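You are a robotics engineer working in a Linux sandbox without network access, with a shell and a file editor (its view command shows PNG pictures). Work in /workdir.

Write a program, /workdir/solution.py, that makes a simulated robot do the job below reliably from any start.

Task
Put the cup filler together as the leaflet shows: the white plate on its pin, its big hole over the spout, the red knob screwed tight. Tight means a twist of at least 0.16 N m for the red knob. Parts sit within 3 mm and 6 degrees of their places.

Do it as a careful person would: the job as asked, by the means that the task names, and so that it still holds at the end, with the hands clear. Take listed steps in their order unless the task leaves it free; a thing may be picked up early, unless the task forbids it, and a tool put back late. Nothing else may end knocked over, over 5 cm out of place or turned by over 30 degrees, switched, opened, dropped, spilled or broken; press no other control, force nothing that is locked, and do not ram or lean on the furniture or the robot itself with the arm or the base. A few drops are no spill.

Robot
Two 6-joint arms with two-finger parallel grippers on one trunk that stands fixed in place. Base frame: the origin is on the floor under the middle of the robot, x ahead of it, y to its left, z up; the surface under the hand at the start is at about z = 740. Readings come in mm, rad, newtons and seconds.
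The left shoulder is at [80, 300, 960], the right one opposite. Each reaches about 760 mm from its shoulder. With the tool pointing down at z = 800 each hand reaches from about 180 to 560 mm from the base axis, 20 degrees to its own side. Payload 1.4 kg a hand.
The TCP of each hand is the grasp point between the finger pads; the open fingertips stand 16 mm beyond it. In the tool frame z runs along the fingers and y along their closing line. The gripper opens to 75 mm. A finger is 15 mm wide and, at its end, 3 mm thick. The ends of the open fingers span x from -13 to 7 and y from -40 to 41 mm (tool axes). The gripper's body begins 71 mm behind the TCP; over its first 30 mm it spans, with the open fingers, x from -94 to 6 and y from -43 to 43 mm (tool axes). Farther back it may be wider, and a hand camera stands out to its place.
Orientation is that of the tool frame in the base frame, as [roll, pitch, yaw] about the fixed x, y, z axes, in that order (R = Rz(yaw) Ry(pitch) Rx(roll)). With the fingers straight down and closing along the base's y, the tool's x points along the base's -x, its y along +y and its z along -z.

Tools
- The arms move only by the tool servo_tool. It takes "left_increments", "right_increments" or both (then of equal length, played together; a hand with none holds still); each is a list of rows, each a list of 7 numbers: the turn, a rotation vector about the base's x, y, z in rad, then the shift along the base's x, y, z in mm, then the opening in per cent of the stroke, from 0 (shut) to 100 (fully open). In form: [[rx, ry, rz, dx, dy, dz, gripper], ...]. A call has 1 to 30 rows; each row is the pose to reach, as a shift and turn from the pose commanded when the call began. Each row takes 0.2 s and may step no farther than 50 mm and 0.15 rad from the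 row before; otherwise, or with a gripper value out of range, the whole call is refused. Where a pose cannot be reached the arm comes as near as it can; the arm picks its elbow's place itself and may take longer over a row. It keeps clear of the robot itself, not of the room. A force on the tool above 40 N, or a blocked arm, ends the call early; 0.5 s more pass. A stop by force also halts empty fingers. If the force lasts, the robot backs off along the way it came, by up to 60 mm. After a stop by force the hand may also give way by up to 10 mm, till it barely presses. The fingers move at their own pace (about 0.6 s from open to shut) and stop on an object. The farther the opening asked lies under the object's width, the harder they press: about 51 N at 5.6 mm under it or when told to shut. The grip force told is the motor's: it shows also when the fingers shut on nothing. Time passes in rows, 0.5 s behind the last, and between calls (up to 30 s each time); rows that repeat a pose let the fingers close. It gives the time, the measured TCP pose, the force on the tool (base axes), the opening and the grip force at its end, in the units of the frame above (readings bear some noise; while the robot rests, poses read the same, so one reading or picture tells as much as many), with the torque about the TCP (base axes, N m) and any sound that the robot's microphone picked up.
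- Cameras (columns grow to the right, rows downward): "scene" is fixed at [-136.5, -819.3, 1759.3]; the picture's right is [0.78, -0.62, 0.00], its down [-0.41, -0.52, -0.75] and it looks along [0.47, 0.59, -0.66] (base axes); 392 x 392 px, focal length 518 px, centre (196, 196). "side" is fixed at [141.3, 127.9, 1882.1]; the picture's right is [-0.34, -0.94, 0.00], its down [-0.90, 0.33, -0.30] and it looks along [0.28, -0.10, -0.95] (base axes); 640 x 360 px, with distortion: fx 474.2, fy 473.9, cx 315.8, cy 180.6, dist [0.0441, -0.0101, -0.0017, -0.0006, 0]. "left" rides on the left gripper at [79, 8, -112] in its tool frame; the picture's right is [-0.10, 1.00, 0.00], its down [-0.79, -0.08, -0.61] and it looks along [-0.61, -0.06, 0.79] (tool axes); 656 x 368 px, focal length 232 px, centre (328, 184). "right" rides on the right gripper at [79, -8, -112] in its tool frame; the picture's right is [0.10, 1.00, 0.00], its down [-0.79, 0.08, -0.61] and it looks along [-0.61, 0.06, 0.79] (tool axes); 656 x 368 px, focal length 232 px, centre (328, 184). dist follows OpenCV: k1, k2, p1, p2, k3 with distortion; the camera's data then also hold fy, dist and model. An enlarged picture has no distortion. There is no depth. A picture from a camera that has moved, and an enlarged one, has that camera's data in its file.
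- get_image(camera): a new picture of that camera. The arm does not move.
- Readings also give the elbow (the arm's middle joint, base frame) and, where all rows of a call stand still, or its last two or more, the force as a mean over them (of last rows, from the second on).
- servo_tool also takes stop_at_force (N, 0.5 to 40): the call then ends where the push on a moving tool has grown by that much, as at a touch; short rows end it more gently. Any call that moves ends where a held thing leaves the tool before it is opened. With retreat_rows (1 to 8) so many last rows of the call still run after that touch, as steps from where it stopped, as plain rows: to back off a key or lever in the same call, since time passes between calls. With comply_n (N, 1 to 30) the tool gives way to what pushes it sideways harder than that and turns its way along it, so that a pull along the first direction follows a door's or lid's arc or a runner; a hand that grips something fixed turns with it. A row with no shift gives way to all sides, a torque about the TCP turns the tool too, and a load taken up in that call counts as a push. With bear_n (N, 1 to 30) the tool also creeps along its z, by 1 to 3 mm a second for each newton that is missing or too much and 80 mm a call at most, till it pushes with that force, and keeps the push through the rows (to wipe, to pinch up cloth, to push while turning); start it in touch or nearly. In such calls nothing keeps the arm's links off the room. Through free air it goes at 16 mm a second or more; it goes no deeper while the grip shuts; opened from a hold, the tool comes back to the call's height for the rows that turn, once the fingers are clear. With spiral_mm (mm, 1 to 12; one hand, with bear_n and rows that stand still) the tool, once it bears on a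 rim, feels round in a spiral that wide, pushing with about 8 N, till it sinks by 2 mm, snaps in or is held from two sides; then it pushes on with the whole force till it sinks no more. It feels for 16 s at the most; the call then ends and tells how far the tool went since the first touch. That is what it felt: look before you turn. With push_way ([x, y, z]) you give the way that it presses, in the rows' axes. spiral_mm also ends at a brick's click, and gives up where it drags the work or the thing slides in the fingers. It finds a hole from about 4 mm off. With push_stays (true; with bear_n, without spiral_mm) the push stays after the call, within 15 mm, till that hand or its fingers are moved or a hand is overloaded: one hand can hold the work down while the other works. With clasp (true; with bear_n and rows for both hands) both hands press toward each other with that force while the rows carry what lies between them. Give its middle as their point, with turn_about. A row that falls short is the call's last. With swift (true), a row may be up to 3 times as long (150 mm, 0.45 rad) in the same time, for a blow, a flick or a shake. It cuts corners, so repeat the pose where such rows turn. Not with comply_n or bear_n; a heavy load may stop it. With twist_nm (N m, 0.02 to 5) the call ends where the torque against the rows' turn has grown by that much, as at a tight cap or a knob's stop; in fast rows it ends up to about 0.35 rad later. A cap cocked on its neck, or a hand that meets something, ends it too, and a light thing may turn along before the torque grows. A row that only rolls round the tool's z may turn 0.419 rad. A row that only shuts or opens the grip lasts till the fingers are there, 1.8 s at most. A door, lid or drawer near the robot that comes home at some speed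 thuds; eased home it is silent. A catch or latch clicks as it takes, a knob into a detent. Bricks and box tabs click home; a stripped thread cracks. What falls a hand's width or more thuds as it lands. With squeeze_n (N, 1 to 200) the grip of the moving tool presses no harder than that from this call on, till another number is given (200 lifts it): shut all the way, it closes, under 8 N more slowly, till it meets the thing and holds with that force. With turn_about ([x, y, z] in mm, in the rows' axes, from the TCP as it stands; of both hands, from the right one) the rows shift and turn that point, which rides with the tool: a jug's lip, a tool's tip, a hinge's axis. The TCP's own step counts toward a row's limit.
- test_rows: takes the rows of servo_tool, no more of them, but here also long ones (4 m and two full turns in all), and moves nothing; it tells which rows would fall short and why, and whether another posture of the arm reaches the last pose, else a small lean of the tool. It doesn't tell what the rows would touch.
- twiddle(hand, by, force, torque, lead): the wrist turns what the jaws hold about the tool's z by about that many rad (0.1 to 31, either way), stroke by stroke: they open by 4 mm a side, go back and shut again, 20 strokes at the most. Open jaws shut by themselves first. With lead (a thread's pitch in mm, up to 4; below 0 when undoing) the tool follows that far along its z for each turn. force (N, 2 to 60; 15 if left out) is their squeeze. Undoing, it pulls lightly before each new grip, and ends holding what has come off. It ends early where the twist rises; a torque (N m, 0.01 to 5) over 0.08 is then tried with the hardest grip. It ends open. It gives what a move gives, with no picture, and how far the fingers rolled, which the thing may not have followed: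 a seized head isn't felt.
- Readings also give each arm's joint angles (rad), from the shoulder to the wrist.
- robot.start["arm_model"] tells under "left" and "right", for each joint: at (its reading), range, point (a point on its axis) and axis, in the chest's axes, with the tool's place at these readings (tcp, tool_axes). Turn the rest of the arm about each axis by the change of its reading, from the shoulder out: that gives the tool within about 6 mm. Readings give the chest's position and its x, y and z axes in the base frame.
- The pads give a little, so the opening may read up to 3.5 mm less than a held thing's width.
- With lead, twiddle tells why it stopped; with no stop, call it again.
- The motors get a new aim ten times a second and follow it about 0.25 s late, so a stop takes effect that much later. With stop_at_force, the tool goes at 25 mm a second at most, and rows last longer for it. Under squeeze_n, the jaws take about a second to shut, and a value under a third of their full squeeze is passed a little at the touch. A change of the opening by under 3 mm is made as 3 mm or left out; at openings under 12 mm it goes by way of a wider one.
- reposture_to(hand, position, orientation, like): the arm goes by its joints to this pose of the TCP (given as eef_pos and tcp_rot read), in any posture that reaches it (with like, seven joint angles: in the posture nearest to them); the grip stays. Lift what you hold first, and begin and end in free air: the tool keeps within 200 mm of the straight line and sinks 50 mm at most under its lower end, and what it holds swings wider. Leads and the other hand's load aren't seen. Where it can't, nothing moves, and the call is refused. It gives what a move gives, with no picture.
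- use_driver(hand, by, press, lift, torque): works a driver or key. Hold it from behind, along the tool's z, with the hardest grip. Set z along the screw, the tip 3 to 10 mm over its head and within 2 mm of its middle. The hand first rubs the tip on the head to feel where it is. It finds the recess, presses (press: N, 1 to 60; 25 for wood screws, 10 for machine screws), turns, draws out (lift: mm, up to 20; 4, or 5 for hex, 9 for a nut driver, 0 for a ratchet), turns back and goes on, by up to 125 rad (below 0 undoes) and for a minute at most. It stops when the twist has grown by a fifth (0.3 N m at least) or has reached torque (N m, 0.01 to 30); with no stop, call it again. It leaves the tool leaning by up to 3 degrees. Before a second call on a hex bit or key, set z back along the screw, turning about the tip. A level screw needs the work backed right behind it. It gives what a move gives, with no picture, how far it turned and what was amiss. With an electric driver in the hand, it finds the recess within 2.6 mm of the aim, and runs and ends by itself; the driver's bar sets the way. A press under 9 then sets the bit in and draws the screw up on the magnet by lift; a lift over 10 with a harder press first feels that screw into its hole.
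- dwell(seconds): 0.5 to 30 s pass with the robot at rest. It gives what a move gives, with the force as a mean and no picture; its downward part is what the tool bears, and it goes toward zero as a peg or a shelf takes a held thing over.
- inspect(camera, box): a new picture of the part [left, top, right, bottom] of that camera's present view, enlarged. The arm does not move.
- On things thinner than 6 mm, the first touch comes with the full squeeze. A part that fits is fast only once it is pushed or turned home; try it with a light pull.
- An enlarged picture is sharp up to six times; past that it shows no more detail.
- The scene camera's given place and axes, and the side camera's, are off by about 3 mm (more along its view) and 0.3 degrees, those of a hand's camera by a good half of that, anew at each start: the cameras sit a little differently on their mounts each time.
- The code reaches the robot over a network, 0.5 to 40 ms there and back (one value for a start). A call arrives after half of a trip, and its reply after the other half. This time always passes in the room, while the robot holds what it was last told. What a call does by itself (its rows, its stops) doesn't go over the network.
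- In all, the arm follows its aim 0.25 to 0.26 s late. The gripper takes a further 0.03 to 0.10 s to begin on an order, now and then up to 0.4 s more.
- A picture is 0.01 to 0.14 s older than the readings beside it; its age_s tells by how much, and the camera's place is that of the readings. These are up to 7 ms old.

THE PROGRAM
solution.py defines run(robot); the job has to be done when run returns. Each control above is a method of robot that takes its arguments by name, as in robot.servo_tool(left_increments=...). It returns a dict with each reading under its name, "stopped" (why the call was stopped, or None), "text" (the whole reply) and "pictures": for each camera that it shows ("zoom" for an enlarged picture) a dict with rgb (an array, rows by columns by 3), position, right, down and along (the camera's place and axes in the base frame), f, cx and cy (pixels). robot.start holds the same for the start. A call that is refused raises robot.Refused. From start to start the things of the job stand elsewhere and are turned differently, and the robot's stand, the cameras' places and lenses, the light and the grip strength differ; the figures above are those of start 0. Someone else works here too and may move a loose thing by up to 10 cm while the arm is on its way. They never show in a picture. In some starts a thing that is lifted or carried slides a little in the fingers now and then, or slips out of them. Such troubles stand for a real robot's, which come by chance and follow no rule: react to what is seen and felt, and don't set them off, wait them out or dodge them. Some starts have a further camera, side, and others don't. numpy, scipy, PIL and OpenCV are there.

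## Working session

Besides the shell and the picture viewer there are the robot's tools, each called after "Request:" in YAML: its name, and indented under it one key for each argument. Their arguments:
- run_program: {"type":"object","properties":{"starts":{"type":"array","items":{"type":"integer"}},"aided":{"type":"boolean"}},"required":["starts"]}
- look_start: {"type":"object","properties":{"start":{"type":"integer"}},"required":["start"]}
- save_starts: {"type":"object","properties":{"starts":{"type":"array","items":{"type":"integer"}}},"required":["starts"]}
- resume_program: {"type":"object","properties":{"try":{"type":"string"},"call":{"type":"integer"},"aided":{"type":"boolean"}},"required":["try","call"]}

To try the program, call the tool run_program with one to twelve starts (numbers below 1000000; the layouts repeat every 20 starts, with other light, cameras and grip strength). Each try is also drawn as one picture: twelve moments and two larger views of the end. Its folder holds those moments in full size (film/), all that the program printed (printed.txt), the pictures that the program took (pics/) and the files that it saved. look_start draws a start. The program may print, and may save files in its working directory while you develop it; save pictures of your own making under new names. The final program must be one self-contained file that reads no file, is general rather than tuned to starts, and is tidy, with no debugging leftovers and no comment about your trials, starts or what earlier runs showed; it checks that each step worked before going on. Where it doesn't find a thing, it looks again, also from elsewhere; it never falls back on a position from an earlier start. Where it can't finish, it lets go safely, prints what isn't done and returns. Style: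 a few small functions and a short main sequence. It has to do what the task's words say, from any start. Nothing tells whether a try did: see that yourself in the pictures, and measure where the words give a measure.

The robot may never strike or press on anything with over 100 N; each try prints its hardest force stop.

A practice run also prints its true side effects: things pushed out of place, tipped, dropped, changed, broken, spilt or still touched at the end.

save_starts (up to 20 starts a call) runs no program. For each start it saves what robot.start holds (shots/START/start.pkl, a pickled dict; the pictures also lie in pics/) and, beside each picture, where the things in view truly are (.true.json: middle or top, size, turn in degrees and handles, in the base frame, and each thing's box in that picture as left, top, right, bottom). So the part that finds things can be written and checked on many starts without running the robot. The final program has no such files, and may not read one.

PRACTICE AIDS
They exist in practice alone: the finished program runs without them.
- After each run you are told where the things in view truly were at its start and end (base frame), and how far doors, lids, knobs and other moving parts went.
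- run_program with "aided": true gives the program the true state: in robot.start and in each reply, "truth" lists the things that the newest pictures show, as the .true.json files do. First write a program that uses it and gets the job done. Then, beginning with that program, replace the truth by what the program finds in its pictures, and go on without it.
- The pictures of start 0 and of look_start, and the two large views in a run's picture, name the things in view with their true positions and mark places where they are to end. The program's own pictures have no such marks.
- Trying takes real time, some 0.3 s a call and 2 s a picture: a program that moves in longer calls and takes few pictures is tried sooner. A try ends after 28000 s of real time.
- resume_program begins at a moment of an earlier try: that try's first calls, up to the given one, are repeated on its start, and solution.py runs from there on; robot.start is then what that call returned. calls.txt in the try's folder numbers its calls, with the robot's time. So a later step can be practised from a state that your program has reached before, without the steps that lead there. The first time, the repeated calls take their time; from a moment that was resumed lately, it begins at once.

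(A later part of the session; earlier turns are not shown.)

```bash
cd /workdir && cat src/e_arm.py src/g_cell.py
```

```text
# ---------------------------------------------------------------- the arms

STROKE = 75.0
LEVER = np.array([200.0, 200, 200, 1, 1, 1])


class Chain:
    """An arm's joints as the robot describes them."""

    def __init__(self, model, chest):
        self.joints = [i for i, axis in enumerate(model['axis']) if norm(axis) > 0.5]
        self.rest, self.limits, self.axes, self.points = (
            np.array(model[k], float)[self.joints] for k in ('at', 'range', 'axis', 'point'))
        self.axes, self.chest = unit(self.axes), chest
        self.tcp = pose(Rotation.from_matrix(np.transpose(model['tool_axes'])).as_matrix(), model['tcp'])
        self.shoulder = apply(chest, self.points[0])

    def forward(self, q):
        """The tool's pose, and its twist for each joint."""
        T, axes, points = self.chest, [], []
        for axis, point, angle in zip(self.axes, self.points, q - self.rest):
            axes.append(T[:3, :3] @ axis), points.append(apply(T, point))
            R = turn(axis * angle)
            T = T @ pose(R, point - R @ point)
        T = T @ self.tcp
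        return T, np.c_[axes, np.cross(axes, T[:3, 3] - points)].T

    def solve(self, goal, q):
        """Joint angles near q for the goal, and by how much they miss it."""
        for _ in range(25):
            T, J = self.forward(q)
            miss, J = twist_between(T, goal) * LEVER, J * LEVER[:, None]
            if norm(miss) < 0.02:
                break
            step = np.linalg.solve(J.T @ J + 25 * np.eye(6), J.T @ miss)
            q = q + step * min(1, 0.4 / np.abs(step).max())
        return q, norm(miss)


class Arm:
    """One arm. It learns from sightings how its true pose T differs from its readings, and moves by true poses."""

    PRIOR = np.r_[[4 * DEG] * 6, doubt(0.5, 0.5, 30, 15), doubt(1, 1, 4, 4)]
    NOISE = doubt(0.5, 0.5, 2.5, 2.5)

    def __init__(self, robot, hand):
        start = robot.start
        self.robot, self.hand, self.side = robot, hand, 1 if hand == 'left' else -1
        self.chain = Chain(start['arm_model'][hand], pose(np.transpose(start['chest axes']), start['chest position']))
        self.errors, self.spread, self.sightings = np.zeros(18), np.diag(self.PRIOR ** 2), []
        self.leftover, self.opening, self.load = (np.zeros(6), np.zeros(3)), STROKE, None
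        self.mishaps = []
        self.take(start)
        self.mount = inv(self.read) @ View(start['pictures'][hand]).told

    def take(self, reply):
        value = {k[len(self.hand) + 1:]: v for k, v in reply.items() if k.startswith(self.hand + '_')}
        self.read = pose(Rotation.from_euler('xyz', value['tcp_rot']).as_matrix(), value['eef_pos'])
        self.q = self.chain.solve(self.read, np.array(value['joint angles'])[self.chain.joints])[0]
        self.gap, self.force = value['finger_gap'], value['wrist_force']
        self.reply, modelled = reply, self.model(self.q)[0]
        self.T = nudged(modelled, self.unmodelled(modelled))

    def mounts(self):
        return nudged(np.eye(4), self.errors[6:12], self.chain.shoulder), nudged(np.eye(4), self.errors[12:])

    def model(self, q):
        """The true pose at these readings, and its twist for each of the errors."""
        base, tip = self.mounts()
        T, J = self.chain.forward(q + self.errors[:6])
        T, by_base = base @ T @ tip, np.eye(6)
        by_base[3:, :3] = np.cross(np.eye(3), T[:3, 3] - self.chain.shoulder).T
        return T, np.c_[J, by_base, np.kron(np.eye(2), T[:3, :3])]

    def unmodelled(self, T):
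        """What the model missed at the last sighting, fading with the distance from there."""
        twist, where = self.leftover
        return twist * np.exp(-(norm(T[:3, 3] - where) / 200) ** 4)

    def sighted(self, T, learn=False):
        """Take note that the tool truly stands at T."""
        if learn:
            self.sightings = [s for s in self.sightings if norm(s[0] - self.q) > 0.2] + [(self.q, T)]
            for _ in range(3):
                H, g = np.diag(self.PRIOR ** -2), -self.errors / self.PRIOR ** 2
                for q, seen in self.sightings:
                    modelled, J = self.model(q)
                    H += (J.T / self.NOISE ** 2) @ J
                    g += (J.T / self.NOISE ** 2) @ twist_between(modelled, seen)
                self.spread = inv(H)
                self.errors += self.spread @ g
        self.T = T
        self.rely_on(self.q, T)

    def rely_on(self, q, T):
        self.leftover = twist_between(self.model(q)[0], T), T[:3, 3]

    def doubt(self):
        J = self.model(self.q)[1]
        return np.sqrt(np.diag(J @ self.spread @ J.T) + (1.5 * self.NOISE) ** 2)

    def joints_for(self, T, q=None):
        """The joint readings at which the tool truly stands at T, and by how much they miss it."""
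        base, tip = self.mounts()
        goal = inv(base) @ nudged(T, -self.unmodelled(T)) @ inv(tip)
        q, miss = self.chain.solve(goal, (self.q if q is None else q) + self.errors[:6])
        return q - self.errors[:6], miss

    def room(self, T):
        """How far, in rad, the joints stay from their limits and the elbow from straight at T."""
        q, miss = self.joints_for(T, self.chain.rest)
        limits = self.chain.limits
        return -1.0 if miss > 1 else min((q - limits[:, 0]).min(), (limits[:, 1] - q).min(), q[2] - 0.5)

    def rows(self, twists):
        return {self.hand + '_increments': [[*map(float, twist), 100 * self.opening / STROKE] for twist in twists]}

    def nears_body(self, *poses):
        """Whether the way through these poses has less than 20 mm to spare before the robot's body."""
        joints = (self.joints_for(at(x=-20) @ T, self.chain.rest)[0] for T in poses)
        twists = [twist_between(self.read, self.chain.forward(q)[0]) for q in joints]
        return 'body' in self.robot.test_rows(**self.rows(twists))['text']

    def play(self, twists, **options):
        self.take(self.robot.servo_tool(**self.rows(twists), **options))
        return self.reply['stopped']

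    def move(self, *poses, pace=35.0, rest=2, **options):
        """Go through these poses by pace mm a row, the other arm making way. Returns why it stopped, if so."""
        path, q = [self.read], self.q
        for T in poses:
            q, last = self.joints_for(T, q)[0], path[-1]
            way = twist_between(last, self.chain.forward(q)[0])
            n = int(max(norm(way[3:]) / pace, norm(way[:3]) / 0.11) + 1)
            path += [nudged(last, way * k / n) for k in range(1, n + 1)]
        for _ in range(12):
            rows, path = path[1:29], path[28:]
            stopped = self.play([twist_between(self.read, T) for T in rows + rows[-1:] * rest], **options)
            if 'other arm' in self.reply['text'] and not stopped:
                self.mate.play([np.array([0, 0, 0, -10, -20 * self.side, 5]) * k for k in (1, 2, 2, 2)])
                if 'other arm' in self.mate.reply['text']:
                    break
                path = rows + path[1:]
                nearest = int(np.argmin([norm(twist_between(self.read, T) * LEVER) for T in path]))
                path = [self.read, *path[nearest:]]
            if stopped or len(path) < 2:
                return stopped
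        raise Trouble("the arms are in each other's way")

    def grip(self, opening, squeeze=200):
        self.opening = float(np.clip(opening, 0, STROKE))
        self.play([np.zeros(6)] * 3, squeeze_n=squeeze)

    def holds(self):
        return self.load is not None and self.gap > 0.6 and abs(self.gap - self.load.width) < 6

    def check_hold(self):
        if self.load and self.load.source and not self.holds():
            raise Trouble(f'the {self.load.kind.name} is not in the fingers')

    def view(self, picture):
        return View(picture).cover_gripper(inv(self.mount), self.gap)

    def shot(self):
        """The camera's whole picture."""
        picture = self.robot.get_image(camera=self.hand)['pictures'][self.hand]
        self.wide = self.view(picture)
        return Shot([self.wide], self.T @ self.mount, self.doubt(), inv(self.mount)[:3, 3])

    def closeup(self, camera, point, radius):
        """An enlarged picture round a point, for the camera's true pose."""
        Q, size = apply(inv(camera), point), self.wide.size
        half = size / size[1] * np.clip(self.wide.f * radius / max(Q[2], 50), size[1] / 10, size[1] / 2.5)
        middle = np.clip(self.wide.pixels(Q), half, size - half)
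        box = [int(v) for v in np.r_[middle - half, middle + half]]
        return self.view(self.robot.inspect(camera=self.hand, box=box)['pictures']['zoom'])

    def aimed(self, eye, target):
        """The tool pose that puts the camera at the eye, with the target clear of the fingers."""
        way = np.subtract(target, eye)
        T = tool(eye, np.arctan2(way[1], way[0]), np.arctan2(norm(way[:2]), -way[2]) - 18 * DEG)
        return T @ at(*-self.mount[:3, 3])
# ---------------------------------------------------------------- the work cell

# Camera places and aims for the left hand; the right hand's are mirrored.
LOOKOUTS = [((170, 250, 1080), (500, 80, 780)), ((300, 130, 1020), (560, 170, 760)),
            ((330, 420, 1050), (560, 220, 760)), ((210, 330, 1080), (380, 270, 740))]
FURTHER_LOOKOUTS = [((190, 150, 1080), (340, 20, 740)), ((380, 300, 1090), (640, 330, 740)),
                    ((200, 380, 1080), (370, 440, 740)), ((340, 120, 1090), (600, 60, 740))]
SEATED = doubt(0.3, 2, 0.6, 0.6)
IN_HAND = doubt(2, 2, 2, 2)


def evidence(part):
    return (part.match - 0.4) * part.seen


def clearances(T, gap, things, load=None):
    """How far the hand at T, with its load, stays from the table and from each thing."""
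    P = gripper_skin(gap)
    slack = 0.06 * norm(P - PINCH, axis=1)
    if load:
        P = np.r_[P, apply(load.held, load.shape.P[::2])]
        slack = np.r_[slack, np.zeros(len(P) - len(slack))]
    P = apply(T, P)
    return np.array([(P[:, 2] - TABLE - 1.5 * slack).min() + 5] + [thing.clearance(P, slack) for thing in things])


class Cell:
    """The two arms and what they know of the things on the table."""

    def __init__(self, robot):
        left, right = self.arms = Arm(robot, 'left'), Arm(robot, 'right')
        left.mate, right.mate = right, left
        self.machine, self.mounted, self.loose = None, [], []

    def built(self):
        return [self.machine, *self.mounted] if self.machine else []

    def things(self, but=None):
        return [thing for thing in self.built() + self.loose if thing is not but]

    # Moving about

    def headroom(self, arm, T):
        """The lowest level, from T up, at which the hand and its load are clear of everything."""
        margin, things = 18 if arm.load else 24, self.things()
        clear = (h for h in range(0, 240, 10) if clearances(lifted(T, h), arm.gap, things, arm.load).min() > margin)
        return T[2, 3] + next(clear, 240)

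    def travel(self, arm, goal):
        """Take the hand to the goal above whatever is in the way; a load is carried no higher than need be."""
        start, way = arm.T, twist_between(arm.T, goal)
        path = [nudged(start, way * t) for t in np.linspace(0, 1, int(norm((way * LEVER)[:5]) / 22) + 2)]
        if arm.load:
            path[1:-1] = [lifted(T, min(start[2, 3], goal[2, 3]) - T[2, 3]) for T in path[1:-1]]
        levels = [self.headroom(arm, T) for T in path]
        path = [lifted(T, min(max(levels[:i + 2]), max(levels[max(i - 1, 0):])) - T[2, 3]) for i, T in enumerate(path)]
        stopped = arm.move(*path, goal, pace=25 if arm.load else 40)
        arm.check_hold()
        if stopped:
            raise Trouble(f'the {arm.hand} arm was stopped on its way')

    def park(self, *arms):
        """Take the hands out of the way, the outer one first."""
        for arm in sorted(arms, key=lambda arm: -arm.side * arm.T[1, 3]):
            self.go_look(arm, LOOKOUTS[-1])

    def post(self, arm, target):
        """Bring a hand's camera to where it sees the target from its side."""
        self.travel(arm, arm.aimed(target + (-120, 265 * arm.side, 150), target))

    def go_look(self, arm, lookout):
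        self.travel(arm, arm.aimed(*(np.multiply(p, (1, arm.side, 1)) for p in lookout)))

    # Looking

    def locate(self, arm):
        """A shot whose camera is placed by the machine, or None; it also teaches the arm its errors."""
        shot = arm.shot()
        if not arm.sightings:
            seen = spot_machine(shot)
            if seen is None:
                return None
            self.machine = self.machine or Body(MACHINE, at(*seen.T[:2, 3], TABLE, yaw_of(seen.T)))
            shot.T = self.machine.T @ inv(seen.T) @ shot.T
        elif locate_camera(shot, self.built(), self.loose) < 0.4:
            return None
        refine([shot], self.built(), self.loose, (2.5, 1.6), held=self.built())
        arm.sighted(shot.T @ inv(arm.mount), learn=shot.seen > 250)
        return shot

    def wanted(self, kind):
        return kind.count - sum(part.kind is kind for part in self.mounted)

    def sort_out(self, candidates):
        """Keep the best supported of the candidates that can stand side by side."""
        self.loose = []
        for part in sorted(candidates, key=evidence, reverse=True):
            inside = (thing.shape.distance(apply(inv(thing.T) @ part.T, part.shape.P)).min() < -3.5
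                      or norm(thing.T[:3, 3] - part.T[:3, 3]) < 28 for thing in self.things())
            if sum(p.kind is part.kind for p in self.loose) < self.wanted(part.kind) and not any(inside):
                self.loose.append(part)

    def spot(self, shot, odd_rests):
        """The loose parts that the shot shows clearly and nearly whole: upright, or in one of the odd rests."""
        view, places = shot.views[0], floor(self.machine)
        rests = [(kind, np.eye(4)) for kind in KINDS if self.wanted(kind)] + odd_rests
        found = [part for kind, rest in rests for part in spot_parts(shot, kind, rest, places, self.built())]
        return [part for part in found if part.match > 0.5 and part.seen > 50
                and view.free[view.index(view.pixels(apply(inv(shot.T) @ part.T, part.shape.P)))].mean() > 0.75]

    def survey(self, odd_rests):
        """Look over the table from several places until all loose parts are found."""
        candidates = []
        for count, lookout in enumerate(LOOKOUTS + FURTHER_LOOKOUTS, 1):
            for arm in self.arms:
                self.go_look(arm, lookout)
                shot = self.locate(arm)
                candidates += self.spot(shot, odd_rests) if shot else []
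                self.park(arm)
            self.sort_out(candidates)
            if count >= len(LOOKOUTS) and len(self.loose) == sum(map(self.wanted, KINDS)):
                break
        if not all(arm.sightings for arm in self.arms):
            raise Trouble('the machine was not found')

    def relook(self, arm, part):
        """Fit a loose part afresh from the hand that is about to take it. Returns whether it is still there."""
        shot, before, things, play = arm.shot(), part.T, self.things(part), part.play()
        part.unsure(play + doubt(1, 0, 0, 3))
        locate_body(shot, part, things, 15000)
        level = nudged(before, twist_between(before, part.T) * (0, 0, 1, 1, 1, 0))
        shot.T, part.T = level @ inv(part.T) @ shot.T, level
        shot.anchor = arm.T @ arm.mount
        part.unsure(3 * play)
        refine([shot], [part], things, (4, 2.5, 1.6))
        shot.views.append(arm.closeup(shot.T, part.pivot, 0.6 * part.kind.size + 25))
        refine([shot], [part], things, (4, 2.5, 1.6))
        if part.match < 0.42:
            part.T = before
            return False
        arm.sighted(shot.T @ inv(arm.mount))
        return True

    def frame_load(self, arm):
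        """Shots of the held part from both hands, each with a close-up; cameras and part are roughly placed."""
        part, built = arm.load, self.built()
        own, across = shots = [arm.shot(), arm.mate.shot()]
        across.views[0].cover_gripper(inv(across.T) @ arm.T, arm.gap, 4)
        for spread in (1, 3):
            part.T = arm.T @ part.held
            part.unsure(IN_HAND * spread)
            if locate_body(own, part, built, 3000 * spread ** 2) > 0.5:
                break
        part.unsure(IN_HAND)
        locate_camera(across, built, [part, *self.loose], 3000)
        place_hand(own, across, part, built, self.loose)
        for hand, shot in zip((arm, arm.mate), shots):
            shot.views.append(hand.closeup(shot.T, apply(part.T, (0, 0, 5)), 0.5 * part.kind.size + 35))
        across.views[1].cover_gripper(inv(across.T) @ own.T @ inv(arm.mount), arm.gap)
        return shots

    def fit_load(self, shots, part):
        """Fit everything at once, with the part carried by the first camera. Returns the match and their poses."""
        part.carrier = shots[0]
        refine(shots, self.built() + [part], self.loose, (7, 4, 2.5, 1.6, 1.2))
        part.carrier = None
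        return part.match, part.T, shots[0].T

    def watch(self, arm):
        """See where the hand and its part stand at the machine, whether or not the part has slid in the fingers."""
        arm.check_hold()
        part = arm.load
        own, across = shots = self.frame_load(arm)
        fits = [self.fit_load(shots, part)]
        part.T = own.T @ inv(arm.mount) @ part.held
        fits.append(self.fit_load(shots, part))
        if max(fit[0] for fit in fits) < 0.68:
            locate_body(across, part, self.built(), 2000)
            fits.append(self.fit_load(shots, part))
        part.match, part.T, own.T = max(fits, key=lambda fit: fit[0])
        if part.match < 0.33:
            raise Trouble(f'the {part.kind.name} is not seen in the fingers')
        for hand, shot in zip((arm, arm.mate), shots):
            hand.sighted(shot.T @ inv(hand.mount), learn=shot.match > 0.55 and shot.seen > 400)
        part.held = inv(arm.T) @ part.T

    def confirm(self, kind, seat):
        """Whether both hands' cameras, as they stand, show such a part on the seat; if so it counts as mounted."""
        shots, part, built = [arm.shot() for arm in self.arms], Part(kind, seat), self.built()
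        for arm, shot in zip(self.arms, shots):
            shot.views[0].cover_gripper(inv(shot.T) @ arm.mate.T, arm.mate.gap, 4)
            locate_camera(shot, built + [part], self.loose, 3000)
            shot.views.append(arm.closeup(shot.T, part.pivot, 0.5 * kind.size + 35))
        part.unsure(doubt(1, 12, 1, 1.5))
        locate_body(shots[0], part, built, 2000)
        refine(shots, built + [part], self.loose, (4, 2.5, 1.6), held=built)
        miss = twist_between(seat, part.T)
        if part.match < 0.4 or norm(miss[3:]) > 3 or norm(miss[:2]) > 5 * DEG:
            return False
        part.T = part.anchor = seat
        part.unsure(SEATED)
        self.mounted.append(part)
        return True

    def finds_seated(self, kind, seat):
        """The same after both cameras have gone to where they see the seat well."""
        for arm in self.arms:
            self.post(arm, apply(seat, kind.shape.height / 2 * UP))
        return self.confirm(kind, seat)
```

```bash
cd /workdir && cat dev/hooks.py dev/t32.py dev/ok.py dev/rs.py dev/go.py dev/ed.py build.py; ls runs | tail -40
```

```text
import pickle,time,traceback
from PIL import Image
np.set_printoptions(precision=1,suppress=True,linewidth=200)
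_log=open('log.txt','w'); _n=[0]; _calls=[0]; _shots=[]
def log(*a): print(*a,file=_log,flush=True)
def tw(e): return f'w{np.round(e[:3]/DEG,1)} d{np.round(e[3:],1)}'
def overlay(shot,view,bodies,others=(),text=''):
    im=view.rgb.copy()
    c,_=cv2.findContours((~view.free).astype(np.uint8),cv2.RETR_LIST,cv2.CHAIN_APPROX_SIMPLE)
    cv2.polylines(im,c,True,(255,255,0),1)
    for b in bodies:
        t=Track(b,shot,view,[*bodies,*others])
        if not len(t.P): continue
        t.search(2); g,w,_,_=t.misfit(1.6)
        for p,k in zip(t.origin,w): cv2.circle(im,tuple((p*8).astype(int)),7,(0,255,0) if k>.3 else(255,0,255),-1,cv2.LINE_AA,3)
    im=im[::-1,::-1].copy(); cv2.putText(im,text,(5,14),0,.45,(255,0,0),1,cv2.LINE_AA)
    return im
def dump(tag,shots,bodies,others=(),arms=()):
    _n[0]+=1; name=f'v{_n[0]:03d}'
    rows=[np.hstack(([overlay(s,v,bodies,others,name+' '+tag) for v in s.views if v.rgb.shape==(368,656,3)]+[np.zeros((368,656,3),np.uint8)]*2)[:2]) for s in shots]
    Image.fromarray(np.vstack(rows)).save(name+'.jpg',quality=88)
    pickle.dump(dict(tag=tag,shots=[(s.T,[(v.file,v.f,v.centre,np.packbits(v.free)) for v in s.views]) for s in shots],bodies=[(getattr(getattr(b,'kind',None),'name','machine'),b.T) for b in bodies],others=[(getattr(getattr(b,'kind',None),'name','machine'),b.T) for b in others]),open(name+'.pkl','wb'))
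    return name
def after(owner,name):
    def deco(f):
        old=getattr(owner,name) if owner else globals()[name]
        new=lambda *a,**k:f(old,*a,**k)
        setattr(owner,name,new) if owner else globals().__setitem__(name,new)
    return deco
@after(Arm,'view')
def _(old,s,pic):
    v=old(s,pic); v.file=(s.hand,_calls[0]); return v
@after(Arm,'play')
def _(old,s,tws,**k):
    r0=s.read; r=old(s,tws,**k); e=twist_between(nudged(r0,tws[-1]),s.read)
    log(f'    #{_calls[0]} {s.hand[0]} n{len(tws)} by {tw(tws[-1])} at {s.T[:3,3].round()} lag {e[3:]} F{s.force} M{s.reply[s.hand+"_wrist_torque"]} gap {s.gap} el {s.q[2]:.2f}',k if k!={'squeeze_n':200} and k else '',r or '',[l for l in s.reply['text'].split('\n') if not l.startswith(('left_','right_','chest','time','left joints','right joints','stops so far','stopped in'))] or '')
    return r
_last={}
@after(None,'refine')
def _(old,shots,bodies,others=(),*a,**k):
    _last.update(shots=shots,bodies=bodies,others=others); return old(shots,bodies,others,*a,**k)
@after(Cell,'relook')
def _(old,c,arm,part):
    T0,P0=arm.T,part.T; r=old(c,arm,part)
    log(f'  relook {dump("relook",**_last)} {r} {part.match:.2f}/{part.seen} part {tw(twist_between(P0,part.T))} arm {tw(twist_between(T0,arm.T))}'); return r
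@after(Cell,'watch')
def _(old,c,arm):
    part=arm.load; T0,H0,O0=arm.T,part.held,arm.mate.T; t=time.process_time(); r=old(c,arm); t=time.process_time()-t
    S=next_seat(c,part.kind).over(); e=twist_between(S,part.T); e[:3]=*np.cross(UP,part.T[:3,2])[:2],wrap(yaw_of(part.T)-yaw_of(S),part.kind.period or .001)
    log(f'  watch {dump("watch",**_last)} m{part.match:.2f}/{part.seen} cams',[f'{s.match:.2f}' for s in _last['shots']],f'OFF {tw(e)} | arm {tw(twist_between(T0,arm.T))} slip {tw(twist_between(T0@H0,T0@part.held))} obs {norm(twist_between(O0,arm.mate.T)[3:]):.1f} {t:.1f}s'); return r
@after(Cell,'survey')
def _(old,c,*a,**k):
    t=time.process_time()
    try: return old(c,*a,**k)
    finally: log('survey',f'{time.process_time()-t:.0f}s',c.machine and c.machine.T[:2,3],[(p.kind.name,*p.T[:2,3].round().tolist(),round(float(p.match),2),*([f'TILT{tilt_of(p.T)/DEG:.0f}'] if not stands(p.T) else [])) for p in c.loose])
@after(None,'next_move')
def _(old,c,kind,seat):
    t=time.process_time(); n=_calls[0]; r=old(c,kind,seat)
    d=lambda T:f'h{heading_of(T)/DEG:.0f} l{np.arctan2(-T[2,0],-T[2,2])/DEG:.0f}'
    log('plan',kind.name,'seat' if r.mounting else 'BENCH',r.part.T[:3,3],f'tilt {tilt_of(r.part.T)/DEG:.0f} cost {r.cost:.0f}',r.arm.hand,'w',r.width,'take',d(r.part.T@r.grip),'place',d(r.goal@r.grip),r.goal[:3,3],f'tilt {tilt_of(r.goal)/DEG:.0f} {time.process_time()-t:.1f}s {_calls[0]-n} tests')
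    return r
@after(Cell,'confirm')
def _(old,c,kind,seat):
    r=old(c,kind,seat); part=_last['bodies'][-1]; log(f'  confirm {dump("confirm",**_last)} {r} m{part.match:.2f}/{part.seen} cams',[f'{s.match:.2f}' for s in _last['shots']]); return r
@after(None,'mount')
def _(old,c,kind,**k):
    snap(c,_calls[0])
    try: return old(c,kind,**k)
    except Trouble as e: log('TROUBLE',kind.name,_calls[0],e); print(_calls[0],e); raise
@after(None,'run')
def _(old,robot):
    try: old(Counted(robot))
    except Exception: log(traceback.format_exc()); print(traceback.format_exc()[-300:])
class Counted:
    def __init__(s,r): s.r=r; s.start=r.start; s.Refused=r.Refused
    def __getattr__(s,n):
        def f(**k): _calls[0]+=1; return getattr(s.r,n)(**k)
        return f

def snap(cell,tag):
    A=[{k:v for k,v in a.__dict__.items() if k in('errors','spread','sightings','leftover','opening')} for a in cell.arms]
    P=lambda L:[(p.kind.name,p.T,p.anchor,p.doubt,p.held) for p in L]
    pickle.dump(dict(arms=A,mounts=[a.mount for a in cell.arms],model=cell.arms[0].robot.start['arm_model'],machine=cell.machine and cell.machine.T,mounted=P(cell.mounted),loose=P(cell.loose),call=_calls[0]),open(f'snap_{tag}.pkl','wb'))
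    log('SNAP',tag,_calls[0])
def restore(robot,blob):
    import base64; d=pickle.loads(base64.b64decode(blob)); r=Counted(robot); r.start=dict(robot.start,arm_model=d['model'])
    r.start['pictures']={h:robot.get_image(camera=h)['pictures'][h] for h in('left','right')}; _calls[0]=2
    cell=Cell(r)
    for a,s,m in zip(cell.arms,d['arms'],d['mounts']): a.__dict__.update(s); a.mount=m; a.take(r.start)
    cell.machine=Body(MACHINE,d['machine'])
    for L,ps in((cell.mounted,d['mounted']),(cell.loose,d['loose'])):
        for n,T,an,do,he in ps:
            p=Part(next(k for k in KINDS if k.name==n),T); p.anchor,p.doubt,p.held=an,do,he; L.append(p)
    return cell
import glob,re,sys,numpy as np
num=lambda s:np.array([float(x) for x in s.split()])
np.set_printoptions(precision=1,suppress=True,linewidth=200,sign=' ')
for pat in sys.argv[1:]:
  for d in sorted(glob.glob(f'/workdir/runs/{pat}*')):
    L=[l for l in open(d+'/log.txt') if l.startswith('    #')]; lag=lambda l:num(re.search(r'lag \[(.*?)\]',l)[1])
    k=[i for i,l in enumerate(L) if "'squeeze_n': 25" in l]
    if not k: continue
    c=np.array([lag(L[i]) for i in k]); r=np.array([lag(L[i-1]) for i in k]); o=np.array([lag(L[i-2]) for i in k]); n=np.linalg.norm(c[:,:2],axis=1)
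    print(d.split('/')[-1],len(k),'open',o.mean(0),'back',r.mean(0),'close',c.mean(0),f'max {n.max():.1f} first {n[0]:.1f} {n[1:6].mean():.1f}')
# ok.py: worst end offsets from pasted truth are read by eye; this lists the knob's last strokes
import sys,glob,re
for d in sorted(glob.glob(f'/workdir/runs/{sys.argv[1]}*'),key=lambda d:int(d.split('start')[-1])):
    L=open(d+'/log.txt').read().split('\n'); k=[i for i,l in enumerate(L) if "'squeeze_n': 14" in l]
    n=sum('twist_nm' in l for l in L); s=sum('twist_nm' in l and 'torque grew' in l for l in L)
    print(d.split('start')[-1],f'strokes {n} stops {s}',[re.search(r'M\[.*, (.*?)\] gap ([\d.]+)',L[i+1]).groups() for i in k],end='; ')
# rs.py RUN SNAP script: build a resume program with that snapshot
import sys,base64,subprocess,pickle
run,tag,script=sys.argv[1:4]; b=open(f'/workdir/runs/{run}/snap_{tag}.pkl','rb').read()
open('/tmp/blob.py','w').write('BLOB='+repr(base64.b64encode(b).decode())+'\n')
subprocess.run(['python3','build.py','dev/hooks.py','/tmp/blob.py',script],cwd='/workdir')
compile(open('/workdir/solution.py').read(),'s','exec'); print('call',pickle.loads(b)['call'])
def run(robot):
    try:
        cell=restore(robot,BLOB)
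        todo=[k for k in KINDS for _ in range(cell.wanted(k))]
        for k in todo[:globals().get('STEPS',99)]: persist(cell,k)
        cell.park(*cell.arms)
    except Exception: log(traceback.format_exc()); print(traceback.format_exc()[-300:])
def sub(f,a,b,n=1):
    f='/workdir/'+f; s=open(f).read(); assert a in s,(f,a); assert n==0 or s.count(a)==n,(f,a,s.count(a)); open(f,'w').write(s.replace(a,b))
def between(f,a,b,new):
    f='/workdir/'+f; s=open(f).read(); i=s.index(a); j=s.index(b,i) if b else len(s); open(f,'w').write(s[:i]+new+s[j:])
import glob,sys
parts=[open(f).read().strip('\n') for f in sorted(glob.glob('/workdir/src/[a-z]_*.py'))]+[open(f).read() for f in sys.argv[1:]]
open('/workdir/solution.py','w').write('\n\n\n'.join(parts).rstrip('\n')+'\n')
025_start124
025_start126
025_start128
025_start129
026_start128
027_start117
027_start118
027_start119
027_start121
027_start123
027_start124
027_start125
027_start127
028_start121
029_start134
029_start135
029_start136
029_start137
029_start138
029_start139
029_start140
029_start141
029_start142
029_start143
029_start144
029_start145
030_start146
030_start147
030_start148
030_start149
030_start150
030_start151
030_start152
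030_start153
030_start31337
030_start5002
030_start7013
030_start90210
031_start148
032_start5002
```

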